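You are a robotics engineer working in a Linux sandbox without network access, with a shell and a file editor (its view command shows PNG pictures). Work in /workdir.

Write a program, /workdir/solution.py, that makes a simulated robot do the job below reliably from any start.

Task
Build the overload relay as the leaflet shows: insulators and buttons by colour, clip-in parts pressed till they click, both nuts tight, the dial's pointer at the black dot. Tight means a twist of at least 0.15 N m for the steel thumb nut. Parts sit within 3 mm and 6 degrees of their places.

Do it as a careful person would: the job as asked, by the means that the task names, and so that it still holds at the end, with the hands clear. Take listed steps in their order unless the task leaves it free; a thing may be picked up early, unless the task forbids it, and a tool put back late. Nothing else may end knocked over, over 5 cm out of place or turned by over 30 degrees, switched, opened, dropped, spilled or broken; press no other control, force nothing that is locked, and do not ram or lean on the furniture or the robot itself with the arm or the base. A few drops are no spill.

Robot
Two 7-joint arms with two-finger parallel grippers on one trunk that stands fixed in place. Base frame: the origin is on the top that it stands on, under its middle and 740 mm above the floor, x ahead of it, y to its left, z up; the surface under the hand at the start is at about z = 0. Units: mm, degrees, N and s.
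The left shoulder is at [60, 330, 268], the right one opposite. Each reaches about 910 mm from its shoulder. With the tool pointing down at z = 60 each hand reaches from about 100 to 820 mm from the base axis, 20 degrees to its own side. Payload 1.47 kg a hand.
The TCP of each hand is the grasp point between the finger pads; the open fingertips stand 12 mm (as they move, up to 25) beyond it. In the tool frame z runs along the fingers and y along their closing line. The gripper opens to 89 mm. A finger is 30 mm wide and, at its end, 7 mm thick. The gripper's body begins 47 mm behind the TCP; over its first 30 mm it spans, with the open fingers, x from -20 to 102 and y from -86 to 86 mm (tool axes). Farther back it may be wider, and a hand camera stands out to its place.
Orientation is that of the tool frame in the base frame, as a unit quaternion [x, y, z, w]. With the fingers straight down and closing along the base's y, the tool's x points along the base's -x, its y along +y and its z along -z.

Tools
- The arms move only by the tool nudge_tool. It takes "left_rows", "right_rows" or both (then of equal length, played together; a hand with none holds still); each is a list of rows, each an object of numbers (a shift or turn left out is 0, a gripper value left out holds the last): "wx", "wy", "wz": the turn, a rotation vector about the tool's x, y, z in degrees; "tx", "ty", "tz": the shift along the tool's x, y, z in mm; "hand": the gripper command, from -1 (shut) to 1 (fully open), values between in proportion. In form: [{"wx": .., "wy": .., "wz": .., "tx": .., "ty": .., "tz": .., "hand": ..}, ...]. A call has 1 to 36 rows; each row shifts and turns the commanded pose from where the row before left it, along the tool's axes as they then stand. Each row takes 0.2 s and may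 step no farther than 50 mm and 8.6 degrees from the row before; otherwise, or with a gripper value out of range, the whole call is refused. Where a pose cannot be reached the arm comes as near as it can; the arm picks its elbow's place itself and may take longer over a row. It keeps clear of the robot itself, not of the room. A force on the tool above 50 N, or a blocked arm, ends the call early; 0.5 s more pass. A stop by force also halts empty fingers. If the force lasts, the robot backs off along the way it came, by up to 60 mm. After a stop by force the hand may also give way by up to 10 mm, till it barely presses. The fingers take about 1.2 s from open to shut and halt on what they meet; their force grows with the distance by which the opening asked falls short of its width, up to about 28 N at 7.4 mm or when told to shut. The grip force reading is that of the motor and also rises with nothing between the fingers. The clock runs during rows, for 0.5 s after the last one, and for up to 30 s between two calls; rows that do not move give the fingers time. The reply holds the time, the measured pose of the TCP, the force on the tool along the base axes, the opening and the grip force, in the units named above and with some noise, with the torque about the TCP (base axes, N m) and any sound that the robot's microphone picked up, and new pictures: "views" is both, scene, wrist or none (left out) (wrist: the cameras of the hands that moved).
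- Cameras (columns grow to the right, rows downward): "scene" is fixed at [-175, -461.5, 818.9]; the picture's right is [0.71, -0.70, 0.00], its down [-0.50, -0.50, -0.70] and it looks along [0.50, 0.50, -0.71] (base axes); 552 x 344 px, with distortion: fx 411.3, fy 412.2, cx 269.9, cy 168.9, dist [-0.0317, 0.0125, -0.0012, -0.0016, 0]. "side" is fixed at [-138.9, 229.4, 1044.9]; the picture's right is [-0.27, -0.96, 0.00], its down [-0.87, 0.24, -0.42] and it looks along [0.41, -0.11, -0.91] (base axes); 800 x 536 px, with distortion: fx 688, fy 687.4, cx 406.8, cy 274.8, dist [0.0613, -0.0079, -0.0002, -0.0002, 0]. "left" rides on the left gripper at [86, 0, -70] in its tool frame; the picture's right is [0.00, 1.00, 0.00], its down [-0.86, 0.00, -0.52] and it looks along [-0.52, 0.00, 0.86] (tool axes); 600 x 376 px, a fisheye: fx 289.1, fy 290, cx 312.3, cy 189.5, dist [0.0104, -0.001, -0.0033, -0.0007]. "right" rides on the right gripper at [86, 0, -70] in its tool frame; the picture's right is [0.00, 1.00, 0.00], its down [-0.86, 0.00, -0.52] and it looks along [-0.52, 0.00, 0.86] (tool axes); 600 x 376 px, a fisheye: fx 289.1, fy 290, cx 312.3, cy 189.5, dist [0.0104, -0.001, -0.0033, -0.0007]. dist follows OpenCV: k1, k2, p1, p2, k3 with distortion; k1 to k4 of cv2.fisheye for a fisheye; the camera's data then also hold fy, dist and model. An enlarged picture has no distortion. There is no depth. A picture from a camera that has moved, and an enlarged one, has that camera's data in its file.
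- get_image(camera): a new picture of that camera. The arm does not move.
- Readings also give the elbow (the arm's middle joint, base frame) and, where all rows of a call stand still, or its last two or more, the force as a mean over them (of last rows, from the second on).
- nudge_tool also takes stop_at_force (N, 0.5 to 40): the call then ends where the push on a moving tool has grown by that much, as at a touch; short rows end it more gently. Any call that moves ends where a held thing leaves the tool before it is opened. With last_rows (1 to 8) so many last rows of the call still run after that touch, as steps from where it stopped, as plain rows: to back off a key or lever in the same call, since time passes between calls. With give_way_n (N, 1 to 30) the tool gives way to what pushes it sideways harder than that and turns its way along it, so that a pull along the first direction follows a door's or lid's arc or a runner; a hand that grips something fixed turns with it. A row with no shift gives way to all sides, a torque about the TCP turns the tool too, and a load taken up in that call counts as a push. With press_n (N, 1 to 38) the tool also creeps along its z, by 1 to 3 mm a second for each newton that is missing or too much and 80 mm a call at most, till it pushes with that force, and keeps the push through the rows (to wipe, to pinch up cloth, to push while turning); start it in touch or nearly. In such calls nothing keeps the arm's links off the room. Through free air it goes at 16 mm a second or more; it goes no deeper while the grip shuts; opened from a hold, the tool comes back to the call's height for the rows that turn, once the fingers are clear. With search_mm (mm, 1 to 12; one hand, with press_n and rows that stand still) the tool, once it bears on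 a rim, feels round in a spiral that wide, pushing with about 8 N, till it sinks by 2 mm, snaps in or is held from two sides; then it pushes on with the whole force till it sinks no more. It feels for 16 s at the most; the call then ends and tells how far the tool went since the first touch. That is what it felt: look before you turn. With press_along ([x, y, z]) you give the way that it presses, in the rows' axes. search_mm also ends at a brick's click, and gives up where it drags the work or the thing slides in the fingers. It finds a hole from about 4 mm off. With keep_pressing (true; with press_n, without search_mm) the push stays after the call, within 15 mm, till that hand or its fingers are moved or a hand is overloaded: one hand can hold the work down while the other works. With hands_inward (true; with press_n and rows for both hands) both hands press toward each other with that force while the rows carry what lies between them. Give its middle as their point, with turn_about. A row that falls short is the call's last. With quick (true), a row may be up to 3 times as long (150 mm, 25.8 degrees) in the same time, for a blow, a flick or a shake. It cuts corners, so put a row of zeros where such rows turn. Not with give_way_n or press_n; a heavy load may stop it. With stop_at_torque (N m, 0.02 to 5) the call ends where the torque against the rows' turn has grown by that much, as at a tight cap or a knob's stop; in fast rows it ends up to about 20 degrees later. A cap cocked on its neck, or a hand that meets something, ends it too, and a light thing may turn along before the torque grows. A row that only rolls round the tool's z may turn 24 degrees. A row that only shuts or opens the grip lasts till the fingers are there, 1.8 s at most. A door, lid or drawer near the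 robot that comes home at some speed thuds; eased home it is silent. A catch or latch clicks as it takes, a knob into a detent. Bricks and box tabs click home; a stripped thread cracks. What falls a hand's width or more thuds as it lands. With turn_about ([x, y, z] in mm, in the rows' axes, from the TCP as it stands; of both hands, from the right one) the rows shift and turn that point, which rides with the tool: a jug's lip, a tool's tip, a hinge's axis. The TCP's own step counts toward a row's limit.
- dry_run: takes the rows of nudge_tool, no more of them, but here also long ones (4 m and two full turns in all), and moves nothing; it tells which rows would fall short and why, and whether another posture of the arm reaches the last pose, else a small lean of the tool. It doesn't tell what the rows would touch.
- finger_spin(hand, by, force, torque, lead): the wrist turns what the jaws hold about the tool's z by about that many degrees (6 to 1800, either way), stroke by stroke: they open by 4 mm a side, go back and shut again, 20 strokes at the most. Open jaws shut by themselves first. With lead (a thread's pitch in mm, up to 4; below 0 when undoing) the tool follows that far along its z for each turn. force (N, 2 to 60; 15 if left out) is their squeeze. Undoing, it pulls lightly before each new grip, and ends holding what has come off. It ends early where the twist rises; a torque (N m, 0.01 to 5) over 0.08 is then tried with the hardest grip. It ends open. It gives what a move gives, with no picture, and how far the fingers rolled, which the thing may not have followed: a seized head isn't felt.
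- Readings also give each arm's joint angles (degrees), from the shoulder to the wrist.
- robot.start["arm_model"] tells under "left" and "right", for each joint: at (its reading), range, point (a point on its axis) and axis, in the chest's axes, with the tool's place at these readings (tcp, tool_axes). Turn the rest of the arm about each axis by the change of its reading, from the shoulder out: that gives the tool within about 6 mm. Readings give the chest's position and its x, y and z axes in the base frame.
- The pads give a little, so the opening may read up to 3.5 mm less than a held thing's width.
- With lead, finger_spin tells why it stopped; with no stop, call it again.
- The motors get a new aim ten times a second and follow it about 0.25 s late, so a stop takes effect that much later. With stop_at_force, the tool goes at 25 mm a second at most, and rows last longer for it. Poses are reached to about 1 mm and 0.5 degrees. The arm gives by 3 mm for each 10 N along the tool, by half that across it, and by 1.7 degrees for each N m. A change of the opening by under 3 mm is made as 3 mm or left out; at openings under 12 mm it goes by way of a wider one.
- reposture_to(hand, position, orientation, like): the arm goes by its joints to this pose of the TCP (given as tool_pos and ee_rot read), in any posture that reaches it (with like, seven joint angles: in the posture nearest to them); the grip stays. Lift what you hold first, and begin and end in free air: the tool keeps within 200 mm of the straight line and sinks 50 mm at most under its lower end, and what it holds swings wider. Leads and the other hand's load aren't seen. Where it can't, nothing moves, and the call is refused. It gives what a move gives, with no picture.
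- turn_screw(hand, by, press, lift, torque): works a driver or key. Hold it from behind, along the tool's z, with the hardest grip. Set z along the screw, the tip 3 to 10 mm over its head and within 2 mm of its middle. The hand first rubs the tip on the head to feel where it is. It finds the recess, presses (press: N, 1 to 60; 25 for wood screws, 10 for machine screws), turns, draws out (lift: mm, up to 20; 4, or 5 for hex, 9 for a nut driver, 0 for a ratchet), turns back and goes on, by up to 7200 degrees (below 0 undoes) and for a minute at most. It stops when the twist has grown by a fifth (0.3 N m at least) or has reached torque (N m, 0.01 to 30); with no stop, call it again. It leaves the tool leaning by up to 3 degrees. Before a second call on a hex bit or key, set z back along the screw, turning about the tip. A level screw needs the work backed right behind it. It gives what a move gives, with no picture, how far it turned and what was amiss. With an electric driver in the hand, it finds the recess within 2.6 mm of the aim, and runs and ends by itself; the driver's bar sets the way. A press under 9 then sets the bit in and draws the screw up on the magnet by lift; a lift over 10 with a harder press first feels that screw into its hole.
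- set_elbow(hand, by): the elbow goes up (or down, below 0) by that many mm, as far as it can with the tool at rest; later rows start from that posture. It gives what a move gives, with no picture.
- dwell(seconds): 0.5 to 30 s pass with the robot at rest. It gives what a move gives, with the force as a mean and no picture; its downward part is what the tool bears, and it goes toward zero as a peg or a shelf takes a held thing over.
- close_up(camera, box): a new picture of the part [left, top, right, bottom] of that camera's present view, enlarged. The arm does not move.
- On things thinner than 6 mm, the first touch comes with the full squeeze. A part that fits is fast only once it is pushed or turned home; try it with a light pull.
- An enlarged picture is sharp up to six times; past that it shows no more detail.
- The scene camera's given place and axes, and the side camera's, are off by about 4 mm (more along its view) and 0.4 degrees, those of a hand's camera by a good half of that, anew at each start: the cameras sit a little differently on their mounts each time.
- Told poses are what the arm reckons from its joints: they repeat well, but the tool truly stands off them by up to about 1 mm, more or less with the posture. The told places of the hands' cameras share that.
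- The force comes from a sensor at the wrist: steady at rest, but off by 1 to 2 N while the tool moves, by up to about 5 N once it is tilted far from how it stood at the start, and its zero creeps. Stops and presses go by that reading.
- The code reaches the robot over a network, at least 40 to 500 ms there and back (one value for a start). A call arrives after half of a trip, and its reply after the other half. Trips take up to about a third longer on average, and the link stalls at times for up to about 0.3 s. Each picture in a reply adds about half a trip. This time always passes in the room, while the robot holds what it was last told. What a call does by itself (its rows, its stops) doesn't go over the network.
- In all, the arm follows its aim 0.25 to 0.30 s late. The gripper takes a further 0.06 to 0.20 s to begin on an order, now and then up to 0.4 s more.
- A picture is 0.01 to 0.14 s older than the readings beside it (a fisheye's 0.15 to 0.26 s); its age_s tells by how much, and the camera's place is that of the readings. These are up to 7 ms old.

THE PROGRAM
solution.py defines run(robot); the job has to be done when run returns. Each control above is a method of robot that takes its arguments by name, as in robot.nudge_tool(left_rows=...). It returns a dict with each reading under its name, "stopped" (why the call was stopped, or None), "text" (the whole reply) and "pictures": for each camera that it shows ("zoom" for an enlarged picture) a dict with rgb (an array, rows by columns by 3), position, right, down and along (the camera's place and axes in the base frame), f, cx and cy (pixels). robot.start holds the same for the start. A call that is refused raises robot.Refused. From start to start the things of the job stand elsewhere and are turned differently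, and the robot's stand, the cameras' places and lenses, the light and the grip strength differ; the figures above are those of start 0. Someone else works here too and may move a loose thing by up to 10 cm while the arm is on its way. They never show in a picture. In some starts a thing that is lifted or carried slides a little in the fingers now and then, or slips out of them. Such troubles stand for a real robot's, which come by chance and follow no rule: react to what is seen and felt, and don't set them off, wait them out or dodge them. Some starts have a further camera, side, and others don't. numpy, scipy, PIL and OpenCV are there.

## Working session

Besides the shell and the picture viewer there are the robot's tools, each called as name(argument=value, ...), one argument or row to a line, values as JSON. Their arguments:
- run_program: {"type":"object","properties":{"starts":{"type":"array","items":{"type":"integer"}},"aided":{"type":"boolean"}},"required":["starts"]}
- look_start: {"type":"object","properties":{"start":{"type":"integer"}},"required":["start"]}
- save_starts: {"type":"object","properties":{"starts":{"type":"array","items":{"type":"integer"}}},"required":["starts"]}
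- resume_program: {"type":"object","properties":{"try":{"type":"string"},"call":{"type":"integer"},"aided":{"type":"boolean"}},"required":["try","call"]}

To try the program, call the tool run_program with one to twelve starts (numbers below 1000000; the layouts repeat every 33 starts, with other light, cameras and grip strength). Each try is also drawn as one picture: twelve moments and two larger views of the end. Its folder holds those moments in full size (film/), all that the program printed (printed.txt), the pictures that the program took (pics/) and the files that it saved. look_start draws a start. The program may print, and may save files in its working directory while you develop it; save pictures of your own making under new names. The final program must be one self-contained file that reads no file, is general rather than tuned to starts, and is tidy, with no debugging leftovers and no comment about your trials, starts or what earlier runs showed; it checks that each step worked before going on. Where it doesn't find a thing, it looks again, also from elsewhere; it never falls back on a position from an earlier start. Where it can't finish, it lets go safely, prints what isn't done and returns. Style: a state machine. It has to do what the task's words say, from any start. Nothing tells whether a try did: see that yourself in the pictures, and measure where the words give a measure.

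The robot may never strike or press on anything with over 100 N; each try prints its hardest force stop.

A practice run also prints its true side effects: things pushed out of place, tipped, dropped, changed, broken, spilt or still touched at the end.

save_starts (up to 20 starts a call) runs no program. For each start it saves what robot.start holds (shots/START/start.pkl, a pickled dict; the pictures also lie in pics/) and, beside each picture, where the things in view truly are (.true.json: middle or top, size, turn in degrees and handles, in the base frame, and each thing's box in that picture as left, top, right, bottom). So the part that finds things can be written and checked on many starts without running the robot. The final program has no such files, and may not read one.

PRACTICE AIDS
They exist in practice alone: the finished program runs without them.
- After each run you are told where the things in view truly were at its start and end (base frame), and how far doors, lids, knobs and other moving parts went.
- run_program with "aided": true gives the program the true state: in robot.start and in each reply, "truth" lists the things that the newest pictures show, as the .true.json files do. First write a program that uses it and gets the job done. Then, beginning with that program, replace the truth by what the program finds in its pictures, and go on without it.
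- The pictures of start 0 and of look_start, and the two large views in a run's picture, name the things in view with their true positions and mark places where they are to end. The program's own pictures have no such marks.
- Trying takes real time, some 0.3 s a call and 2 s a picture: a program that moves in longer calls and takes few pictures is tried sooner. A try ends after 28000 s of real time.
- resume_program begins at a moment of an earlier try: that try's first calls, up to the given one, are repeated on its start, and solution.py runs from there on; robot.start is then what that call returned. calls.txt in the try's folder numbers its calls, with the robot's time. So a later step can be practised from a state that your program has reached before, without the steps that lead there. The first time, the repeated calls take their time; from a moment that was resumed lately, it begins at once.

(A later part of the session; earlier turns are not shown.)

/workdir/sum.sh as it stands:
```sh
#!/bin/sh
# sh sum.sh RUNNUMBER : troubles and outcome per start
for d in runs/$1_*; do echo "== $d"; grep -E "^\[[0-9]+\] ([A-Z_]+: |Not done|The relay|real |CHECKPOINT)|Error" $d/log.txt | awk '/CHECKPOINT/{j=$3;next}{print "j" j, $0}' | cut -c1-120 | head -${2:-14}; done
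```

run_program(
  starts=[100,105,127,128,129,135,143,112,147,116,150,156],
)

```text
start 100: the program ran to its end; ended at 1810 s after 1099 calls; force stops 0; side effects: none; picture: runs/032_start100/film.png
truly, at the start (base frame, mm): red insulator middle [120.0, -226.0, 8.0], turned 72.0 degrees; yellow insulator middle [194.0, -323.0, 8.0], turned -121.0 degrees; blue insulator middle [121.0, -154.0, 8.0], turned -161.0 degrees; red phase barrier middle [379.0, 242.0, 21.0], turned -88.0 degrees; red phase barrier middle [380.0, 198.0, 21.0], turned -88.0 degrees; white trip bar middle [435.0, 89.0, 0.0], turned -56.0 degrees; grey relay cover middle [485.0, -419.0, 15.0], turned -115.0 degrees; bimetal heater middle [166.0, 66.0, 5.0], turned 113.0 degrees; copper pin middle [275.0, -225.0, 31.0], turned -88.0 degrees; bimetal heater middle [410.0, -140.0, 5.0], turned -77.0 degrees; copper pin middle [277.0, -269.0, 31.0], turned -88.0 degrees; bimetal heater middle [121.0, -109.0, 5.0], turned -56.0 degrees; copper pin middle [278.0, -313.0, 31.0], turned -88.0 degrees; grey contact block middle [501.0, 297.0, 8.0], turned 28.0 degrees; steel thumb nut middle [191.0, -475.0, 2.0], turned -131.0 degrees; steel thumb nut middle [365.0, -354.0, 2.0], turned -53.0 degrees
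truly, at the end (base frame, mm): red insulator middle [263.0, -34.0, 43.0], turned -43.0 degrees; yellow insulator middle [264.0, -74.0, 43.0], turned 118.0 degrees; blue insulator middle [266.0, -114.0, 43.0], turned -91.0 degrees; red phase barrier middle [300.0, -52.0, 28.0], turned -88.0 degrees; red phase barrier middle [302.0, -92.0, 28.0], turned -88.0 degrees; white trip bar middle [301.0, -73.0, 50.0], turned -88.0 degrees; grey relay cover middle [319.0, -72.0, 51.0], turned -89.0 degrees; bimetal heater middle [302.0, -112.0, 33.0], turned -88.0 degrees; copper pin middle [263.0, -34.0, 38.0], turned -42.0 degrees; bimetal heater middle [299.0, -32.0, 33.0], turned -88.0 degrees; copper pin middle [264.0, -74.0, 38.0], turned -133.0 degrees; copper pin middle [266.0, -114.0, 38.0], turned 177.0 degrees; grey contact block middle [341.0, -73.0, 40.0], turned -88.0 degrees; steel thumb nut middle [343.0, -126.0, 67.0], turned 101.0 degrees; steel thumb nut middle [339.0, -16.0, 67.0], turned -122.0 degrees; red button cap middle [340.0, -45.0, 68.0], turned -142.0 degrees
The relay is built.

start 105: the program ran to its end; ended at 1424 s after 967 calls; force stops 0; side effects: none; picture: runs/032_start105/film.png
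truly, at the start (base frame, mm): red insulator middle [30.0, -205.0, 8.0], turned 47.0 degrees; yellow insulator middle [92.0, -224.0, 8.0], turned 7.0 degrees; blue insulator middle [211.0, -274.0, 2.0], turned 83.0 degrees; red phase barrier middle [359.0, 251.0, 21.0], turned -85.0 degrees; red phase barrier middle [363.0, 207.0, 21.0], turned -85.0 degrees; white trip bar middle [162.0, 157.0, 0.0], turned -83.0 degrees; grey relay cover middle [403.0, -230.0, 15.0], turned -118.0 degrees; bimetal heater middle [395.0, -53.0, 5.0], turned -177.0 degrees; copper pin middle [279.0, -221.0, 31.0], turned -85.0 degrees; bimetal heater middle [218.0, 195.0, 5.0], turned -127.0 degrees; copper pin middle [283.0, -265.0, 31.0], turned -85.0 degrees; bimetal heater middle [341.0, 80.0, 5.0], turned 111.0 degrees; copper pin middle [287.0, -308.0, 31.0], turned -85.0 degrees; grey contact block middle [457.0, 169.0, 8.0], turned 177.0 degrees; steel thumb nut middle [52.0, -255.0, 2.0], turned -22.0 degrees; steel thumb nut middle [350.0, -341.0, 2.0], turned -165.0 degrees
truly, at the end (base frame, mm): red insulator middle [258.0, -31.0, 43.0], turned -55.0 degrees; yellow insulator middle [261.0, -70.0, 43.0], turned -176.0 degrees; blue insulator middle [264.0, -111.0, 43.0], turned -144.0 degrees; red phase barrier middle [296.0, -48.0, 28.0], turned -86.0 degrees; red phase barrier middle [299.0, -88.0, 28.0], turned -86.0 degrees; white trip bar middle [298.0, -67.0, 50.0], turned 94.0 degrees; grey relay cover middle [316.0, -67.0, 51.0], turned -86.0 degrees; bimetal heater middle [295.0, -28.0, 33.0], turned -86.0 degrees; copper pin middle [258.0, -31.0, 38.0], turned -145.0 degrees; bimetal heater middle [298.0, -68.0, 33.0], turned 94.0 degrees; copper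 pin middle [261.0, -71.0, 38.0], turned -84.0 degrees; bimetal heater middle [301.0, -108.0, 33.0], turned -85.0 degrees; copper pin middle [264.0, -110.0, 38.0], turned -12.0 degrees; grey contact block middle [338.0, -67.0, 40.0], turned -86.0 degrees; steel thumb nut middle [52.0, -255.0, 2.0], turned -22.0 degrees; steel thumb nut middle [334.0, -10.0, 67.0], turned -134.0 degrees
Not done: thumb nut, red button, blue button, dial

start 127: the program ran to its end; ended at 1838 s after 1178 calls; force stops 0; side effects: none; picture: runs/032_start127/film.png
truly, at the start (base frame, mm): red insulator middle [73.0, -126.0, 6.0], turned 85.0 degrees; yellow insulator middle [287.0, -368.0, 6.0], turned 136.0 degrees; blue insulator middle [128.0, -215.0, 6.0], turned -3.0 degrees; red phase barrier middle [405.0, 249.0, 19.0], turned -97.0 degrees; red phase barrier middle [400.0, 205.0, 19.0], turned -97.0 degrees; white trip bar middle [313.0, 291.0, -2.0], turned 83.0 degrees; grey relay cover middle [325.0, -201.0, 14.0], turned 172.0 degrees; bimetal heater middle [222.0, 110.0, 3.0], turned -56.0 degrees; copper pin middle [232.0, -197.0, 29.0], turned -97.0 degrees; bimetal heater middle [147.0, -92.0, 3.0], turned -10.0 degrees; copper pin middle [227.0, -241.0, 29.0], turned -97.0 degrees; bimetal heater middle [234.0, 210.0, 3.0], turned 126.0 degrees; copper pin middle [222.0, -285.0, 29.0], turned -97.0 degrees; grey contact block middle [311.0, 112.0, 6.0], turned -146.0 degrees; steel thumb nut middle [174.0, -383.0, 0.0], turned -48.0 degrees; steel thumb nut middle [159.0, -447.0, 0.0], turned -139.0 degrees
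truly, at the end (base frame, mm): red insulator middle [249.0, -8.0, 41.0], turned 169.0 degrees; yellow insulator middle [245.0, -47.0, 41.0], turned 102.0 degrees; blue insulator middle [240.0, -87.0, 41.0], turned -158.0 degrees; red phase barrier middle [283.0, -32.0, 26.0], turned 84.0 degrees; red phase barrier middle [279.0, -71.0, 26.0], turned 83.0 degrees; white trip bar middle [286.0, -51.0, 52.0], turned 82.0 degrees; grey relay cover middle [251.0, 154.0, 14.0], turned 120.0 degrees; bimetal heater middle [285.0, -12.0, 31.0], turned 83.0 degrees; copper pin middle [249.0, -8.0, 36.0], turned 157.0 degrees; bimetal heater middle [281.0, -52.0, 31.0], turned -97.0 degrees; copper pin middle [244.0, -47.0, 36.0], turned 156.0 degrees; bimetal heater middle [276.0, -91.0, 31.0], turned 83.0 degrees; copper pin middle [240.0, -87.0, 36.0], turned 142.0 degrees; grey contact block middle [321.0, -58.0, 39.0], turned -97.0 degrees; steel thumb nut middle [174.0, -383.0, 0.0], turned -48.0 degrees; steel thumb nut middle [159.0, -447.0, 0.0], turned -139.0 degrees
Not done: cover, thumb nut, thumb nut, red button, blue butt

start 128: the program ran to its end; ended at 2237 s after 1255 calls; force stops 0; side effects: none; picture: runs/032_start128/film.png
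truly, at the start (base frame, mm): red insulator middle [259.0, -260.0, 6.0], turned -52.0 degrees; yellow insulator middle [111.0, -105.0, 6.0], turned -11.0 degrees; blue insulator middle [171.0, -56.0, 6.0], turned 104.0 degrees; red phase barrier middle [348.0, 360.0, 19.0], turned -84.0 degrees; red phase barrier middle [353.0, 316.0, 19.0], turned -84.0 degrees; white trip bar middle [130.0, 95.0, -2.0], turned 179.0 degrees; grey relay cover middle [379.0, -154.0, 13.0], turned 79.0 degrees; bimetal heater middle [405.0, 171.0, 3.0], turned 70.0 degrees; copper pin middle [280.0, -114.0, 29.0], turned -84.0 degrees; bimetal heater middle [430.0, 117.0, 3.0], turned 78.0 degrees; copper pin middle [284.0, -157.0, 29.0], turned -84.0 degrees; bimetal heater middle [162.0, 170.0, 3.0], turned -34.0 degrees; copper pin middle [289.0, -201.0, 29.0], turned -84.0 degrees; grey contact block middle [243.0, 296.0, 6.0], turned -97.0 degrees; steel thumb nut middle [166.0, -301.0, 0.0], turned -29.0 degrees; steel thumb nut middle [170.0, -441.0, 0.0], turned 156.0 degrees
truly, at the end (base frame, mm): red insulator middle [253.0, 76.0, 41.0], turned -49.0 degrees; yellow insulator middle [258.0, 36.0, 41.0], turned 8.0 degrees; blue insulator middle [262.0, -4.0, 41.0], turned 103.0 degrees; red phase barrier middle [292.0, 60.0, 26.0], turned 96.0 degrees; red phase barrier middle [296.0, 20.0, 26.0], turned 96.0 degrees; white trip bar middle [294.0, 41.0, 48.0], turned -84.0 degrees; grey relay cover middle [313.0, 42.0, 49.0], turned -84.0 degrees; bimetal heater middle [294.0, 40.0, 31.0], turned -84.0 degrees; copper pin middle [253.0, 76.0, 36.0], turned 125.0 degrees; bimetal heater middle [289.0, 80.0, 31.0], turned 96.0 degrees; copper pin middle [258.0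, 36.0, 36.0], turned 125.0 degrees; bimetal heater middle [298.0, 0.0, 31.0], turned -84.0 degrees; copper pin middle [262.0, -4.0, 36.0], turned 111.0 degrees; grey contact block middle [334.0, 43.0, 38.0], turned -84.0 degrees; steel thumb nut middle [340.0, -10.0, 65.0], turned -158.0 degrees; steel thumb nut middle [328.0, 99.0, 65.0], turned -90.0 degrees
The relay is built.

start 129: the program ran to its end; ended at 2425 s after 1316 calls; force stops 0; side effects: none; picture: runs/032_start129/film.png
truly, at the start (base frame, mm): red insulator middle [155.0, -210.0, 4.0], turned -41.0 degrees; yellow insulator middle [165.0, -255.0, -2.0], turned -92.0 degrees; blue insulator middle [132.0, -129.0, 4.0], turned -100.0 degrees; red phase barrier middle [386.0, 297.0, 17.0], turned -92.0 degrees; red phase barrier middle [385.0, 253.0, 17.0], turned -92.0 degrees; white trip bar middle [121.0, 75.0, -4.0], turned 150.0 degrees; grey relay cover middle [367.0, -252.0, 11.0], turned 88.0 degrees; bimetal heater middle [195.0, -89.0, 1.0], turned 15.0 degrees; copper pin middle [247.0, -160.0, 27.0], turned -92.0 degrees; bimetal heater middle [421.0, 389.0, 1.0], turned -107.0 degrees; copper pin middle [245.0, -204.0, 27.0], turned -92.0 degrees; bimetal heater middle [171.0, 188.0, 1.0], turned 86.0 degrees; copper pin middle [243.0, -248.0, 27.0], turned -92.0 degrees; grey contact block middle [425.0, -78.0, 4.0], turned -99.0 degrees; steel thumb nut middle [278.0, -362.0, -2.0], turned -178.0 degrees; steel thumb nut middle [167.0, -369.0, -2.0], turned 40.0 degrees
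truly, at the end (base frame, mm): red insulator middle [250.0, 31.0, 39.0], turned 78.0 degrees; yellow insulator middle [249.0, -9.0, 39.0], turned -146.0 degrees; blue insulator middle [247.0, -49.0, 39.0], turned -14.0 degrees; red phase barrier middle [286.0, 9.0, 24.0], turned -92.0 degrees; red phase barrier middle [284.0, -30.0, 24.0], turned -93.0 degrees; white trip bar middle [285.0, -11.0, 46.0], turned 87.0 degrees; grey relay cover middle [304.0, -11.0, 47.0], turned -92.0 degrees; bimetal heater middle [287.0, 30.0, 29.0], turned -92.0 degrees; copper pin middle [250.0, 31.0, 34.0], turned -16.0 degrees; bimetal heater middle [285.0, -10.0, 29.0], turned 88.0 degrees; copper pin middle [249.0, -9.0, 34.0], turned 0.0 degrees; bimetal heater middle [284.0, -50.0, 29.0], turned -93.0 degrees; copper pin middle [247.0, -49.0, 34.0], turned 0.0 degrees; grey contact block middle [326.0, -14.0, 36.0], turned -92.0 degrees; steel thumb nut middle [328.0, 43.0, 63.0], turned 36.0 degrees; steel thumb nut middle [323.0, -67.0, 63.0], turned 16.0 degrees
Not done: red button, blue button, dial

start 135: the program ran to its end; ended at 1294 s after 857 calls; force stops 0; side effects: none; picture: runs/032_start135/film.png
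truly, at the start (base frame, mm): red insulator middle [263.0, -360.0, 10.0], turned 140.0 degrees; yellow insulator middle [254.0, -446.0, 10.0], turned 165.0 degrees; blue insulator middle [242.0, -282.0, 10.0], turned 99.0 degrees; red phase barrier middle [302.0, 154.0, 23.0], turned -86.0 degrees; red phase barrier middle [305.0, 110.0, 23.0], turned -86.0 degrees; white trip bar middle [61.0, -172.0, 2.0], turned -98.0 degrees; grey relay cover middle [333.0, -359.0, 18.0], turned 96.0 degrees; bimetal heater middle [171.0, -283.0, 7.0], turned 67.0 degrees; copper pin middle [211.0, -315.0, 33.0], turned -86.0 degrees; bimetal heater middle [359.0, 105.0, 7.0], turned -134.0 degrees; copper pin middle [214.0, -359.0, 33.0], turned -86.0 degrees; bimetal heater middle [379.0, -40.0, 7.0], turned -119.0 degrees; copper pin middle [216.0, -403.0, 33.0], turned -86.0 degrees; grey contact block middle [252.0, 2.0, 10.0], turned 151.0 degrees; steel thumb nut middle [161.0, -514.0, 5.0], turned -169.0 degrees; steel thumb nut middle [206.0, -473.0, 5.0], turned 98.0 degrees
truly, at the end (base frame, mm): red insulator middle [194.0, -125.0, 46.0], turned 23.0 degrees; yellow insulator middle [197.0, -165.0, 46.0], turned -149.0 degrees; blue insulator middle [199.0, -205.0, 46.0], turned 157.0 degrees; red phase barrier middle [232.0, -143.0, 30.0], turned 94.0 degrees; red phase barrier middle [234.0, -183.0, 30.0], turned 94.0 degrees; white trip bar middle [233.0, -164.0, 53.0], turned 94.0 degrees; grey relay cover middle [333.0, -359.0, 18.0], turned 96.0 degrees; bimetal heater middle [236.0, -203.0, 36.0], turned 94.0 degrees; copper pin middle [194.0, -125.0, 41.0], turned 63.0 degrees; bimetal heater middle [231.0, -123.0, 36.0], turned 94.0 degrees;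 copper pin middle [197.0, -165.0, 41.0], turned 138.0 degrees; bimetal heater middle [233.0, -163.0, 36.0], turned 94.0 degrees; copper pin middle [199.0, -205.0, 41.0], turned -74.0 degrees; grey contact block middle [274.0, -163.0, 43.0], turned -86.0 degrees; steel thumb nut middle [161.0, -514.0, 5.0], turned -169.0 degrees; steel thumb nut middle [206.0, -473.0, 5.0], turned 98.0 degrees
Not done: blue insulator, cover, thumb nut, thumb nut, red b

start 143: the program ran to its end; ended at 1983 s after 1229 calls; force stops 0; side effects: none; picture: runs/032_start143/film.png
truly, at the start (base frame, mm): red insulator middle [176.0, -182.0, 16.0], turned -79.0 degrees; yellow insulator middle [46.0, -188.0, 8.0], turned 105.0 degrees; blue insulator middle [123.0, -91.0, 8.0], turned -32.0 degrees; red phase barrier middle [345.0, 286.0, 21.0], turned -93.0 degrees; red phase barrier middle [343.0, 242.0, 21.0], turned -93.0 degrees; white trip bar middle [429.0, 399.0, 0.0], turned -30.0 degrees; grey relay cover middle [318.0, -210.0, 16.0], turned 85.0 degrees; bimetal heater middle [355.0, -96.0, 5.0], turned -117.0 degrees; copper pin middle [204.0, -172.0, 31.0], turned -93.0 degrees; bimetal heater middle [54.0, 104.0, 5.0], turned 135.0 degrees; copper pin middle [202.0, -216.0, 31.0], turned -93.0 degrees; bimetal heater middle [115.0, 89.0, 5.0], turned -27.0 degrees; copper pin middle [200.0, -260.0, 31.0], turned -93.0 degrees; grey contact block middle [37.0, 205.0, 8.0], turned -157.0 degrees; steel thumb nut middle [224.0, -390.0, 2.0], turned -135.0 degrees; steel thumb nut middle [277.0, -444.0, 2.0], turned -5.0 degrees
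truly, at the end (base frame, mm): red insulator middle [207.0, 19.0, 43.0], turned -61.0 degrees; yellow insulator middle [205.0, -21.0, 43.0], turned -90.0 degrees; blue insulator middle [203.0, -61.0, 43.0], turned -24.0 degrees; red phase barrier middle [243.0, -2.0, 28.0], turned -92.0 degrees; red phase barrier middle [241.0, -43.0, 28.0], turned -93.0 degrees; white trip bar middle [241.0, -21.0, 50.0], turned 87.0 degrees; grey relay cover middle [260.0, -24.0, 51.0], turned -93.0 degrees; bimetal heater middle [243.0, 17.0, 33.0], turned 88.0 degrees; copper pin middle [203.0, -61.0, 38.0], turned -107.0 degrees; bimetal heater middle [240.0, -62.0, 33.0], turned 87.0 degrees; copper pin middle [207.0, 19.0, 38.0], turned -107.0 degrees; bimetal heater middle [242.0, -23.0, 33.0], turned -93.0 degrees; copper pin middle [205.0, -21.0, 38.0], turned -93.0 degrees; grey contact block middle [282.0, -26.0, 41.0], turned -93.0 degrees; steel thumb nut middle [285.0, 31.0, 67.0], turned -174.0 degrees; steel thumb nut middle [280.0, -79.0, 67.0], turned 166.0 degrees
The relay is built.

start 112: the program ran to its end; ended at 1769 s after 1143 calls; force stops 0; side effects: none; picture: runs/032_start112/film.png
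truly, at the start (base frame, mm): red insulator middle [410.0, 74.0, 9.0], turned -146.0 degrees; yellow insulator middle [254.0, -142.0, 17.0], turned 43.0 degrees; blue insulator middle [317.0, -35.0, 9.0], turned -125.0 degrees; red phase barrier middle [366.0, 439.0, 22.0], turned -86.0 degrees; red phase barrier middle [369.0, 395.0, 22.0], turned -86.0 degrees; white trip bar middle [72.0, 190.0, 1.0], turned -159.0 degrees; grey relay cover middle [394.0, -66.0, 17.0], turned -88.0 degrees; bimetal heater middle [424.0, 393.0, 6.0], turned -123.0 degrees; copper pin middle [282.0, -32.0, 32.0], turned -86.0 degrees; bimetal heater middle [315.0, 328.0, 6.0], turned 89.0 degrees; copper pin middle [285.0, -76.0, 32.0], turned -86.0 degrees; bimetal heater middle [190.0, 379.0, 6.0], turned -96.0 degrees; copper pin middle [289.0, -120.0, 32.0], turned -86.0 degrees; grey contact block middle [121.0, 100.0, 9.0], turned 156.0 degrees; steel thumb nut middle [91.0, -177.0, 4.0], turned -70.0 degrees; steel thumb nut middle [285.0, -252.0, 4.0], turned 4.0 degrees
truly, at the end (base frame, mm): red insulator middle [263.0, 158.0, 44.0], turned 5.0 degrees; yellow insulator middle [266.0, 118.0, 44.0], turned -50.0 degrees; blue insulator middle [269.0, 78.0, 44.0], turned 167.0 degrees; red phase barrier middle [300.0, 141.0, 29.0], turned -86.0 degrees; red phase barrier middle [303.0, 101.0, 29.0], turned 94.0 degrees; white trip bar middle [302.0, 122.0, 51.0], turned 95.0 degrees; grey relay cover middle [319.0, 122.0, 53.0], turned -86.0 degrees; bimetal heater middle [305.0, 81.0, 34.0], turned -86.0 degrees; copper pin middle [262.0, 158.0, 39.0], turned 4.0 degrees; bimetal heater middle [302.0, 121.0, 34.0], turned -86.0 degrees; copper pin middle [265.0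, 118.0, 39.0], turned -73.0 degrees; bimetal heater middle [299.0, 161.0, 34.0], turned -86.0 degrees; copper pin middle [268.0, 78.0, 39.0], turned -165.0 degrees; grey contact block middle [342.0, 122.0, 42.0], turned -86.0 degrees; steel thumb nut middle [346.0, 69.0, 69.0], turned 92.0 degrees; steel thumb nut middle [338.0, 179.0, 69.0], turned -115.0 degrees
The relay is built.

start 147: the program ran to its end; ended at 2118 s after 1299 calls; force stops 0; side effects: none; picture: runs/032_start147/film.png
truly, at the start (base frame, mm): red insulator middle [28.0, -151.0, 8.0], turned 136.0 degrees; yellow insulator middle [62.0, -207.0, 8.0], turned -15.0 degrees; blue insulator middle [123.0, -2.0, 8.0], turned 93.0 degrees; red phase barrier middle [294.0, 316.0, 21.0], turned -83.0 degrees; red phase barrier middle [299.0, 273.0, 21.0], turned -83.0 degrees; white trip bar middle [183.0, 305.0, 0.0], turned 126.0 degrees; grey relay cover middle [432.0, -388.0, 15.0], turned -65.0 degrees; bimetal heater middle [248.0, 206.0, 5.0], turned -140.0 degrees; copper pin middle [228.0, -157.0, 31.0], turned -83.0 degrees; bimetal heater middle [295.0, 373.0, 5.0], turned -120.0 degrees; copper pin middle [233.0, -201.0, 31.0], turned -83.0 degrees; bimetal heater middle [382.0, 41.0, 5.0], turned 107.0 degrees; copper pin middle [238.0, -245.0, 31.0], turned -83.0 degrees; grey contact block middle [157.0, 172.0, 8.0], turned -24.0 degrees; steel thumb nut middle [153.0, -363.0, 2.0], turned -3.0 degrees; steel thumb nut middle [150.0, -322.0, 2.0], turned 5.0 degrees
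truly, at the end (base frame, mm): red insulator middle [201.0, 32.0, 43.0], turned 84.0 degrees; yellow insulator middle [205.0, -8.0, 43.0], turned -141.0 degrees; blue insulator middle [209.0, -48.0, 43.0], turned 69.0 degrees; red phase barrier middle [239.0, 16.0, 28.0], turned 96.0 degrees; red phase barrier middle [244.0, -24.0, 28.0], turned 97.0 degrees; white trip bar middle [241.0, -3.0, 50.0], turned -84.0 degrees; grey relay cover middle [260.0, -2.0, 51.0], turned -84.0 degrees; bimetal heater middle [241.0, -4.0, 33.0], turned -83.0 degrees; copper pin middle [200.0, 32.0, 38.0], turned -81.0 degrees; bimetal heater middle [237.0, 36.0, 33.0], turned -84.0 degrees; copper pin middle [205.0, -8.0, 38.0], turned 7.0 degrees; bimetal heater middle [246.0, -43.0, 33.0], turned -83.0 degrees; copper pin middle [210.0, -48.0, 38.0], turned 23.0 degrees; grey contact block middle [282.0, -1.0, 41.0], turned -83.0 degrees; steel thumb nut middle [275.0, 56.0, 67.0], turned -6.0 degrees; steel thumb nut middle [288.0, -54.0, 67.0], turned -29.0 degrees
The relay is built.

start 116: the program ran to its end; ended at 1863 s after 1117 calls; force stops 0; side effects: none; picture: runs/032_start116/film.png
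truly, at the start (base frame, mm): red insulator middle [146.0, -249.0, 7.0], turned -81.0 degrees; yellow insulator middle [289.0, -291.0, 15.0], turned -130.0 degrees; blue insulator middle [170.0, -130.0, 7.0], turned 92.0 degrees; red phase barrier middle [373.0, 295.0, 20.0], turned -84.0 degrees; red phase barrier middle [378.0, 251.0, 20.0], turned -84.0 degrees; white trip bar middle [313.0, 418.0, -1.0], turned 0.0 degrees; grey relay cover middle [449.0, -261.0, 14.0], turned 169.0 degrees; bimetal heater middle [234.0, 343.0, 4.0], turned 25.0 degrees; copper pin middle [306.0, -179.0, 30.0], turned -84.0 degrees; bimetal heater middle [360.0, 121.0, 4.0], turned -99.0 degrees; copper pin middle [311.0, -223.0, 30.0], turned -84.0 degrees; bimetal heater middle [187.0, -55.0, 4.0], turned -20.0 degrees; copper pin middle [316.0, -266.0, 30.0], turned -84.0 degrees; grey contact block middle [183.0, 45.0, 7.0], turned 168.0 degrees; steel thumb nut middle [272.0, -367.0, 1.0], turned -9.0 degrees; steel thumb nut middle [366.0, -382.0, 1.0], turned 83.0 degrees
truly, at the end (base frame, mm): red insulator middle [279.0, 10.0, 42.0], turned -178.0 degrees; yellow insulator middle [284.0, -30.0, 42.0], turned -124.0 degrees; blue insulator middle [288.0, -69.0, 42.0], turned 35.0 degrees; red phase barrier middle [318.0, -6.0, 27.0], turned -84.0 degrees; red phase barrier middle [322.0, -46.0, 27.0], turned 96.0 degrees; white trip bar middle [320.0, -27.0, 49.0], turned -83.0 degrees; grey relay cover middle [338.0, -24.0, 50.0], turned -84.0 degrees; bimetal heater middle [320.0, -26.0, 32.0], turned -84.0 degrees; copper pin middle [279.0, 10.0, 37.0], turned -52.0 degrees; bimetal heater middle [315.0, 14.0, 32.0], turned -84.0 degrees; copper pin middle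 [283.0, -30.0, 37.0], turned -52.0 degrees; bimetal heater middle [324.0, -65.0, 32.0], turned -84.0 degrees; copper pin middle [288.0, -69.0, 37.0], turned -53.0 degrees; grey contact block middle [360.0, -23.0, 39.0], turned -83.0 degrees; steel thumb nut middle [354.0, 34.0, 66.0], turned 113.0 degrees; steel thumb nut middle [366.0, -76.0, 66.0], turned 167.0 degrees
The relay is built.

start 150: the program ran to its end; ended at 1840 s after 1165 calls; force stops 0; side effects: none; picture: runs/032_start150/film.png
truly, at the start (base frame, mm): red insulator middle [252.0, -293.0, 14.0], turned -103.0 degrees; yellow insulator middle [341.0, -293.0, 6.0], turned -88.0 degrees; blue insulator middle [351.0, -168.0, 6.0], turned -1.0 degrees; red phase barrier middle [343.0, 262.0, 19.0], turned -83.0 degrees; red phase barrier middle [348.0, 218.0, 19.0], turned -83.0 degrees; white trip bar middle [218.0, 115.0, -2.0], turned 105.0 degrees; grey relay cover middle [388.0, -502.0, 13.0], turned 107.0 degrees; bimetal heater middle [395.0, 59.0, 3.0], turned 27.0 degrees; copper pin middle [277.0, -212.0, 29.0], turned -83.0 degrees; bimetal heater middle [134.0, -60.0, 3.0], turned -45.0 degrees; copper pin middle [282.0, -256.0, 29.0], turned -83.0 degrees; bimetal heater middle [143.0, 80.0, 3.0], turned -149.0 degrees; copper pin middle [287.0, -300.0, 29.0], turned -83.0 degrees; grey contact block middle [156.0, -146.0, 6.0], turned 63.0 degrees; steel thumb nut middle [190.0, -354.0, 0.0], turned -65.0 degrees; steel thumb nut middle [284.0, -400.0, 0.0], turned 160.0 degrees
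truly, at the end (base frame, mm): red insulator middle [250.0, -24.0, 41.0], turned 27.0 degrees; yellow insulator middle [255.0, -63.0, 41.0], turned 40.0 degrees; blue insulator middle [259.0, -102.0, 41.0], turned -38.0 degrees; red phase barrier middle [289.0, -39.0, 26.0], turned -84.0 degrees; red phase barrier middle [293.0, -79.0, 26.0], turned -83.0 degrees; white trip bar middle [290.0, -59.0, 48.0], turned -83.0 degrees; grey relay cover middle [309.0, -56.0, 49.0], turned -83.0 degrees; bimetal heater middle [291.0, -59.0, 31.0], turned -83.0 degrees; copper pin middle [250.0, -23.0, 36.0], turned -23.0 degrees; bimetal heater middle [295.0, -99.0, 31.0], turned -83.0 degrees; copper pin middle [255.0, -63.0, 36.0], turned 37.0 degrees; bimetal heater middle [286.0, -19.0, 31.0], turned -84.0 degrees; copper pin middle [259.0, -103.0, 36.0], turned 37.0 degrees; grey contact block middle [331.0, -56.0, 38.0], turned -83.0 degrees; steel thumb nut middle [337.0, -109.0, 65.0], turned -171.0 degrees; steel thumb nut middle [325.0, 0.0, 65.0], turned 101.0 degrees
The relay is built.

start 156: the program ran to its end; ended at 2121 s after 1307 calls; force stops 0; side effects: none; picture: runs/032_start156/film.png
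truly, at the start (base frame, mm): red insulator middle [191.0, -246.0, 3.0], turned 81.0 degrees; yellow insulator middle [420.0, -362.0, 9.0], turned 169.0 degrees; blue insulator middle [169.0, -257.0, 9.0], turned 27.0 degrees; red phase barrier middle [420.0, 226.0, 22.0], turned -94.0 degrees; red phase barrier middle [417.0, 182.0, 22.0], turned -94.0 degrees; white trip bar middle [254.0, 67.0, 1.0], turned -1.0 degrees; grey relay cover middle [137.0, -61.0, 17.0], turned 120.0 degrees; bimetal heater middle [372.0, 74.0, 6.0], turned -65.0 degrees; copper pin middle [265.0, -227.0, 32.0], turned -94.0 degrees; bimetal heater middle [424.0, -25.0, 6.0], turned 146.0 degrees; copper pin middle [262.0, -271.0, 32.0], turned -94.0 degrees; bimetal heater middle [310.0, 268.0, 6.0], turned -16.0 degrees; copper pin middle [259.0, -315.0, 32.0], turned -94.0 degrees; grey contact block middle [167.0, 195.0, 9.0], turned 169.0 degrees; steel thumb nut middle [163.0, -373.0, 3.0], turned -170.0 degrees; steel thumb nut middle [239.0, -517.0, 3.0], turned 14.0 degrees
truly, at the end (base frame, mm): red insulator middle [274.0, -37.0, 44.0], turned 145.0 degrees; yellow insulator middle [272.0, -76.0, 44.0], turned -16.0 degrees; blue insulator middle [268.0, -116.0, 44.0], turned -11.0 degrees; red phase barrier middle [309.0, -59.0, 29.0], turned 86.0 degrees; red phase barrier middle [306.0, -99.0, 29.0], turned -94.0 degrees; white trip bar middle [308.0, -79.0, 51.0], turned 86.0 degrees; grey relay cover middle [326.0, -80.0, 53.0], turned -95.0 degrees; bimetal heater middle [308.0, -79.0, 34.0], turned 86.0 degrees; copper pin middle [274.0, -36.0, 39.0], turned -90.0 degrees; bimetal heater middle [305.0, -119.0, 34.0], turned 86.0 degrees; copper pin middle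 [271.0, -76.0, 39.0], turned -92.0 degrees; bimetal heater middle [311.0, -39.0, 34.0], turned 86.0 degrees; copper pin middle [268.0, -116.0, 39.0], turned 177.0 degrees; grey contact block middle [348.0, -84.0, 42.0], turned -94.0 degrees; steel thumb nut middle [344.0, -137.0, 68.0], turned 126.0 degrees; steel thumb nut middle [352.0, -27.0, 68.0], turned -32.0 degrees
The relay is built.
```

```bash
cd /workdir && sh sum.sh 032 16
```

```text
== runs/032_start100
j18 [1082] The relay is built.
j18 [1082] real 2099 s, cpu 106 s, calls 1082, pictures 283
== runs/032_start105
j15 [931] CHOOSE: no hand can take the thumb nut
j15 [942] CHOOSE: no hand can take the thumb nut
j15 [946] CHOOSE: no hand can take the thumb nut
j15 [951] CHOOSE: no hand can take the thumb nut
j15 [956] CHOOSE: no hand can take the thumb nut
j15 [959] Not done: thumb nut, red button, blue button, dial
j15 [959] real 1628 s, cpu 117 s, calls 959, pictures 270
== runs/032_start112
j3 [203] PICK: the heater is not where it was
j11 [670] PICK: the yellow insulator is not where it was
j13 [784] INSERT: the cover does not go in
j18 [1139] The relay is built.
j18 [1139] real 2089 s, cpu 108 s, calls 1139, pictures 298
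== runs/032_start116
j18 [1104] The relay is built.
j18 [1104] real 2240 s, cpu 95 s, calls 1104, pictures 295
== runs/032_start127
j13 [732] INSERT: the cover does not go in
j13 [753] INSERT: the cover does not go in
j13 [773] INSERT: the cover does not go in
j13 [835] INSERT: the cover does not go in
j13 [857] INSERT: the cover does not go in
j13 [879] INSERT: the cover does not go in
j13 [941] INSERT: the cover does not go in
j13 [963] INSERT: the cover does not go in
j13 [985] INSERT: the cover does not go in
j13 [1047] INSERT: the cover does not go in
j13 [1069] INSERT: the cover does not go in
j13 [1091] INSERT: the cover does not go in
j13 [1154] INSERT: the cover does not go in
j13 [1169] Not done: cover, thumb nut, thumb nut, red button, blue button, dial
j13 [1169] real 2101 s, cpu 179 s, calls 1169, pictures 310
== runs/032_start128
j14 [746] PICK: the thumb nut is not where it was
j14 [780] PICK: the left hand fell short
j14 [814] PICK: the left hand fell short
j18 [1238] The relay is built.
j18 [1238] real 2459 s, cpu 117 s, calls 1238, pictures 332
== runs/032_start129
j16 [1173] FASTEN: the right hand fell short
j16 [1301] Not done: red button, blue button, dial
j16 [1301] real 2777 s, cpu 115 s, calls 1301, pictures 322
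== runs/032_start135
j12 [788] CHECK: the blue insulator does not go in
j12 [801] CHECK: the blue insulator does not go in
j12 [814] CHECK: the blue insulator does not go in
j12 [827] CHECK: the blue insulator does not go in
j12 [840] CHECK: the blue insulator does not go in
j12 [846] Not done: blue insulator, cover, thumb nut, thumb nut, red button, blue button, dial
j12 [846] real 1400 s, cpu 103 s, calls 846, pictures 228
== runs/032_start143
j7 [469] PICK: the left hand was stopped on its way
j18 [1201] The relay is built.
j18 [1201] real 2287 s, cpu 130 s, calls 1201, pictures 313
== runs/032_start147
j0 [83] PICK: the right hand was stopped on its way
j14 [781] PICK: the left hand fell short
j14 [818] PICK: the left hand fell short
j15 [975] PICK: the left hand fell short
j15 [1014] PICK: the left hand fell short
j18 [1295] The relay is built.
j18 [1295] real 2367 s, cpu 157 s, calls 1295, pictures 349
== runs/032_start150
j8 [514] PICK: the left hand was stopped on its way
j15 [892] SET_DOWN: the left arm was stopped on its way
j18 [1147] The relay is built.
j18 [1147] real 2185 s, cpu 112 s, calls 1147, pictures 310
== runs/032_start156
j5 [388] PICK: the right hand was stopped on its way
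j6 [467] REGRIP: the right arm was stopped on its way
j18 [1297] The relay is built.
j18 [1297] real 2441 s, cpu 181 s, calls 1297, pictures 368
```

```bash
cd /workdir && awk '{c=substr($1,2)+0} c>=745 && c<=802' runs/032_start135/log.txt | cut -c1-170; echo; echo ==== 127; grep -n "trip bar" runs/032_start127/log.txt | head; awk '/CHECKPOINT 5/,/CHECKPOINT 6/' runs/032_start127/log.txt | cut -c1-170
```

```text
[746]   seated 1 0.91 [ 0.58 -0.07  0.19] [ 0.  -1.1  0.2]
[746] CHECKPOINT 12
[746] pick blue insulator left FIT 12.6 0.0 26.6 [ 74.  40.   0.  81.  -0.  60. -61.]
[755]   seen 0.98 [0.98 0.91 1.  ] [0.99 1.34]
[758]   seen 0.95 [0.95 0.97 1.  ] [0.35 0.89]
[760]   gap 12.9 12.6
[763]   in hand 1 1 [0.85] [-1.26 -0.11  1.09] [-0.2  1.1 -0.4]
[767]   in hand 1 1 [0.91] [-0.42 -0.01  0.37] [-0.   0.3  0. ]
[770]   fixture left 0.85 [-0.15 -0.42 -0.66] 0.79 [ 0.12 -0.    0.07] [-0.09  0.09  0.11]
[771]   in hand 1 1 [0.89] [-0.17  0.21  0.04] [ 0.   0.1 -0. ]
[772]     corrected [-0.6  0.3 37.1] [-0.5 -0.2 -0.1] [ 1. -0.  1.] 0.006 gap 12.9  
[773]     touch [-0.  -0.4 31.2] [-0.5 -0.2 -0.1] [1. 0. 1.] 0.006 gap 12.9 stopped in row 5 (left hand): the force on the tool changed by as much 
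[774]     press 5 give [ 0.2 -0.4 22.8] [-0.5 -0.2 -0.1] [1. 0. 1.] 0.006 gap 12.9  
[775]     press 5 give [ 0.3 -0.  14.3] [-0.5 -0.2 -0.1] [ 1. -0.  1.] 0.007 gap 12.9  
[776]     press 5 give [0.5 0.4 5.7] [-0.5 -0.2 -0.1] [ 1. -0.  1.] 0.007 gap 12.9  
[777]     press 5 give [ 0.2  0.4 -0.4] [-0.5 -0.2 -0.1] [1. 1. 4.] 0.016 gap 12.9  
[781]   fixture left 0.8 [ 0.07 -0.14 -0.75] 0.78 [ 0.15 -0.01  0.05] [-0.17  0.13  0.25]
[782]   seated 1 0.92 [-1.11 -0.92  3.33] [ 0.7 -0.7  0.3]
[784]   gap 12.9 12.6
[785]     touch [-1.4 -1.4  3.4] [ 0.1 -0.2  0.3] [1. 0. 1.] 0.008 gap 12.9 stopped in row 3 (left hand): the force on the tool changed by as much 
[786]     press 5 give [-1.4 -1.5  3.3] [ 0.1 -0.2  0.3] [1. 2. 5.] 0.009 gap 12.9  
[787]     press 10 give [-1.4 -1.5  3.3] [0.2 0.1 0.3] [ 1.  0. 10.] 0.021 gap 12.9  
[788]     press 17 give [-1.5 -1.6  3.3] [ 0.  -0.2  0.3] [ 1.  2. 17.] 0.009 gap 12.9  
[788] CHECK: the blue insulator does not go in
[788]    text: None None
[794]   fixture left 0.76 [ 0.2  -0.34 -0.84] 0.76 [ 0.16 -0.05  0.05] [ 0.04  0.19 -0.  ]
[795]   seated 1 0.91 [-1.46 -0.91  3.53] [ 0.8 -0.5  0.2]
[797]   gap 12.9 12.6
[798]     touch [-1.4 -1.1  3.6] [ 0.3 -0.2 -0.3] [ 1. -0.  1.] 0.0 gap 12.9 stopped in row 3 (left hand): the force on the tool changed by as much 
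[799]     press 5 give [-1.5 -1.2  3.6] [ 0.3 -0.3 -0.3] [1. 2. 5.] 0.01 gap 12.9  
[800]     press 10 give [-1.7 -1.4  3.6] [ 0.4 -0.3 -0.2] [ 1.  2. 11.] 0.0 gap 12.9  
[801]     press 17 give [-1.5 -1.4  3.6] [ 0.3 -0.3 -0.2] [ 1.  2. 17.] 0.01 gap 12.9  
[801] CHECK: the blue insulator does not go in
[801]    text: None None

==== 127
26:[62] found trip bar [312.4 290.9  -2. ] [ 0. -0.  1.] 0.97
140:[327] pick trip bar right FIT 20 0.0 34 [ 68.  48.   0.  69.  -0.  63. -15.]
[327] CHECKPOINT 5
[327] pick trip bar right FIT 20 0.0 34 [ 68.  48.   0.  69.  -0.  63. -15.]
[336]   seen 1.0 [1.   0.94 1.  ] [0.48 0.23]
[339]   seen 1.0 [1. 1. 1.] [0.11 0.05]
[341]   gap 20.0 20
[344]   in hand 1 1 [0.97] [-0.34 -0.57 -0.36] [ 0.  -0.1 -0.2]
[348]   in hand 1 1 [0.94] [0.16 0.07 0.1 ] [-0.   0.2  0.1]
[356]   fixture right 0.83 [0.25 0.1  0.31] 0.83 [-0.2  -0.09  0.11] [ 0.3  -0.29 -0.11]
[357]   fixture left 0.72 [ 0.03 -0.43  0.15] 0.81 [-0.01 -0.02 -0.06] [-0.18 -0.3  -0.12]
[359]   in hand 2 1 [0.89, 0.89] [ 0.39 -0.07 -0.51] [ 0.1 -0.1 -0.1]
[360]     corrected [-0.4  0.  12.1] [ 0.  -0.2 -0.1] [ 0.  1. -0.] 0.011 gap 20.0  
[361]     touch [ 0.4 -0.4  0. ] [ 0.  -0.1 -0.1] [ 1.  0. -0.] 0.001 gap 20.0 stopped in row 6 (right hand): the force on the tool changed by as muc 
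[362]     press 5 give [ 1.  -0.4  0. ] [ 0.2 -0.1  0.1] [-1. -2.  7.] 0.071 gap 20.0  
[366]   fixture right 0.83 [ 0.12 -0.    0.19] 0.84 [-0.21 -0.08  0.11] [ 0.22 -0.22 -0.08]
[367]   fixture left 0.7 [ 0.07 -0.46  0.21] 0.8 [-0.04 -0.13 -0.03] [-0.21 -0.29 -0.07]
[369]   seated 1 0.95 [ 0.83 -0.46 -0.03] [-0.9 -0.1  0. ]
[369] CHECKPOINT 6
```

```bash
cd /workdir && awk '{c=substr($1,2)+0} c>=690 && c<=775' runs/032_start127/log.txt | cut -c1-150; echo; echo === 112;  awk '{c=substr($1,2)+0} c>=750 && c<=812' runs/032_start112/log.txt | cut -c1-150
```

```text
[694]   fixture left 0.81 [-0.41  0.31 -0.16] 0.76 [0.08 0.   0.01] [-0.04  0.08  0.26]
[695]   fixture right 0.87 [ 0.38  0.12 -0.9 ] 0.77 [ 0.01 -0.13  0.09] [-0.04  0.05  0.21]
[697]   seated 1 0.86 [ 0.41 -0.18  0.31] [-1.2 -0.8  0.2]
[697] CHECKPOINT 13
[697] pick cover left FIT 26 0.0 40 [  63.   27.    0.   99.   -0.   54. -125.]
[705]   seen 0.82 [0.82 0.96 0.96] [1.6  0.13]
[708]   seen 0.83 [0.83 0.98 0.97] [0.18 0.02]
[710]   gap 26.0 26
[713]   in hand 1 36 [0.8] [-0.02  0.23  0.87] [-0.1  0.3 -0.3]
[717]   in hand 1 1 [0.86] [-0.22 -0.06  0.16] [-0.  -0.3 -0.1]
[722]   fixture left 0.84 [-0.29  0.75 -0.44] 0.72 [ 0.29  0.18 -0.  ] [0.07 0.   0.14]
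[723]   fixture right 0.82 [-0.31 -0.12  0.41] 0.69 [0.26 0.24 0.01] [-0.15 -0.03  0.18]
[725]   in hand 2 1 [0.85, 0.83] [ 0.13  0.08 -0.22] [0.3 0.1 0. ]
[726]     corrected [-0.4 -0.6 16.2] [-0.  -0.2  0.1] [ 0.  0. -1.] -0.01 gap 26.0  
[727]     touch [ 0.5  0.6 13.1] [-0.   0.3  0.1] [-0.  0. -0.] -0.021 gap 26.0 stopped in row 4 (left hand): the force on the tool changed by as much
[728]     press 5 give [ 0.6  0.1 12.2] [-0.3 -0.4  0.1] [0. 1. 4.] -0.012 gap 26.0  
[729]     press 8 sear [ 0.3 -0.6  6. ] [ 1.4 -0.1 -0.3] [ 0.  1. -0.] 0.002 gap 26.0 stopped in row 8 (left hand): it sank and bears again, or is hel
[730]     press 5 give [ 0.5 -0.1  6. ] [ 1.4 -0.1 -0.3] [-0.  1.  4.] -0.001 gap 26.0  
[731]     press 10 give [ 0.5 -0.1  6. ] [ 1.6 -0.1 -0.3] [ 0. -0.  7.] -0.004 gap 26.0  
[732]     press 17 give [0.6 0.3 6.3] [ 1.8 -0.1 -0.3] [-0.  1. 16.] 0.001 gap 26.0  
[732] INSERT: the cover does not go in
[732]    text: None None
[740]   in hand 1 1 [0.86] [-0.02  0.04  0.29] [-0.2  0.   0. ]
[745]   fixture left 0.91 [-0.15  0.4  -0.15] 0.8 [-0.31 -0.37 -0.  ] [ 0.14 -0.06  0.09]
[746]   fixture right 0.87 [-0.03 -0.37  0.24] 0.66 [-0.17 -0.13  0.01] [ 0.11 -0.12  0.08]
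[748]   in hand 2 1 [0.86, 0.83] [ 0.11  0.11 -0.85] [ 0.  -0.1  0.1]
[749]     corrected [ 0.  -0.  16.6] [-0.2  0.3  0. ] [-0.  0. -2.] -0.01 gap 26.0  
[750]     touch [0.2 0.8 6.1] [ 0.2 -0.1  0. ] [-0.  1. -0.] 0.0 gap 26.0 stopped in row 7 (left hand): the force on the tool changed by as much 
[751]     press 5 give [0.2 0.7 6.1] [ 0.3 -0.   0. ] [-0.  0.  5.] -0.021 gap 26.0  
[752]     press 10 give [0.5 0.9 6. ] [ 0.3 -0.   0. ] [-1.  2.  9.] -0.022 gap 26.0  
[753]     press 17 give [0.5 1.  6. ] [ 0.5 -0.   0. ] [-0.  2. 15.] -0.034 gap 26.0  
[753] INSERT: the cover does not go in
[753]    text: None None
[760]   in hand 1 1 [0.83] [-0.04 -0.06  0.65] [-0.1 -0.1 -0.1]
[765]   fixture left 0.88 [-0.28  0.48 -0.36] 0.85 [-0.43 -0.28  0.  ] [ 0.21 -0.02  0.03]
[766]   fixture right 0.85 [-0.23 -0.19  0.28] 0.65 [-0.27 -0.11  0.01] [ 0.13 -0.11  0.09]
[768]   in hand 2 1 [0.87, 0.83] [-0.08  0.11  0.16] [ 0.1 -0.1  0. ]
[769]     corrected [ 0.5 -0.7 16.5] [-0.1  0.1 -0.4] [-0.  0. -2.] -0.01 gap 26.0  
[770]     touch [0.6 0.6 5.3] [-0.2  0.   0.1] [-0.  1. -0.] -0.02 gap 26.0 stopped in row 7 (left hand): the force on the tool changed by as much 
[771]     press 5 give [-0.   0.7  5.2] [-0.1  0.1  0.1] [-1.  0.  3.] -0.01 gap 26.0  
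[772]     press 10 give [0.2 0.7 5.2] [-0.1  0.1 -0. ] [-2.  4. 11.] -0.06 gap 26.0  
[773]     press 17 give [0.2 0.9 5.2] [ 0.   0.1 -0. ] [-1.  2. 16.] -0.031 gap 26.0  
[773] INSERT: the cover does not go in
[773]    text: None None

=== 112
[750]   seated 1 0.83 [-0.43 -0.08  0.21] [-1.2  0.7  0.2]
[750] CHECKPOINT 13
[750] pick cover left FIT 26 0.0 40 [ 51.  15.   0. 117.  -0.  48. 143.]
[757]   seen 0.86 [0.86 0.96 0.96] [1.28 0.32]
[760]   seen 0.85 [0.85 0.97 0.97] [0.33 0.05]
[762]   gap 26.0 26
[765]   in hand 1 1 [0.87] [-0.1   0.6   0.13] [-0.  -0.1  0. ]
[768]   in hand 1 1 [0.87] [0.27 0.12 0.06] [-0.1 -0.1  0.1]
[774]   fixture left 0.98 [ 0.15 -0.03 -0.45] 0.88 [ 0.24 -0.11  0.  ] [-0.01 -0.1  -0.01]
[775]   fixture right 0.86 [-0.08  0.68 -0.15] 0.74 [-0.05 -0.38  0.08] [0.18 0.28 0.34]
[777]   in hand 2 1 [0.82, 0.87] [-0.1   0.1  -0.37] [ 0.5 -0.1  0. ]
[778]     corrected [ 0.4  0.  17.4] [ 0.  -0.1 -0.2] [-0.  0. -1.] -0.039 gap 26.0  
[779]     touch [ 0.7  0.5 13.8] [-0. -0. -0.] [-0.  1.  1.] -0.04 gap 26.0 stopped in row 4 (left hand): the force on the tool changed by as much 
[780]     press 5 give [ 0.4  0.7 13.6] [-0.1 -0.3 -0. ] [-0.  0.  4.] -0.05 gap 26.0  
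[781]     press 8 sear [-0.2 -0.1  8.9] [3.3 1.5 1.3] [ 0.  0. -0.] -0.049 gap 26.0 stopped in row 8 (left hand): it sank and bears again, or is held 
[782]     press 5 give [-0.3  0.1  8.3] [3.1 2.  1.1] [-1.  1.  3.] -0.074 gap 26.0  
[783]     press 10 give [-0.5  0.2  7.7] [3.5 2.6 1. ] [-2.  1.  8.] -0.07 gap 26.0  
[784]     press 17 give [-0.2  0.1  7.7] [3.6 2.5 0.9] [-1.  2. 18.] -0.263 gap 26.0  
[784] INSERT: the cover does not go in
[784]    text: None None
[794]   in hand 1 1 [0.85] [0.15 0.02 0.05] [-1.3  0.8  0.1]
[800]   fixture left 0.98 [ 0.18 -0.28 -0.28] 0.92 [-0.57 -0.24 -0.01] [ 0.04 -0.11 -0.02]
[801]   fixture right 0.77 [-0.05 -0.51  0.5 ] 0.8 [-0.02 -0.81 -0.02] [-0.38 -0.36 -0.21]
[803]   in hand 2 1 [0.88, 0.86] [ 0.23  0.21 -0.08] [-0.2  0.2 -0.2]
[804]     corrected [ 0.1 -0.1 17.1] [-0.2 -0.2  0.1] [-0.  0. -1.] -0.041 gap 26.0  
[805]     touch [0.1 0.5 0.1] [-0.1  0.2  0.1] [-1.  0.  1.] -0.074 gap 26.0 stopped in row 8 (left hand): the force on the tool changed by as much 
[806]     press 5 give [-0.  -0.4  0. ] [-0.1  0.2  0.1] [-2.  1.  5.] 0.041 gap 26.0  
[810]   fixture left 0.93 [ 0.25 -0.22 -0.22] 0.71 [-0.53 -0.47 -0.  ] [ 0.02 -0.1   0.03]
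[811]   fixture right 0.77 [-0.02 -0.4   0.4 ] 0.83 [-0.1  -0.78 -0.  ] [-0.36 -0.35 -0.13]
```

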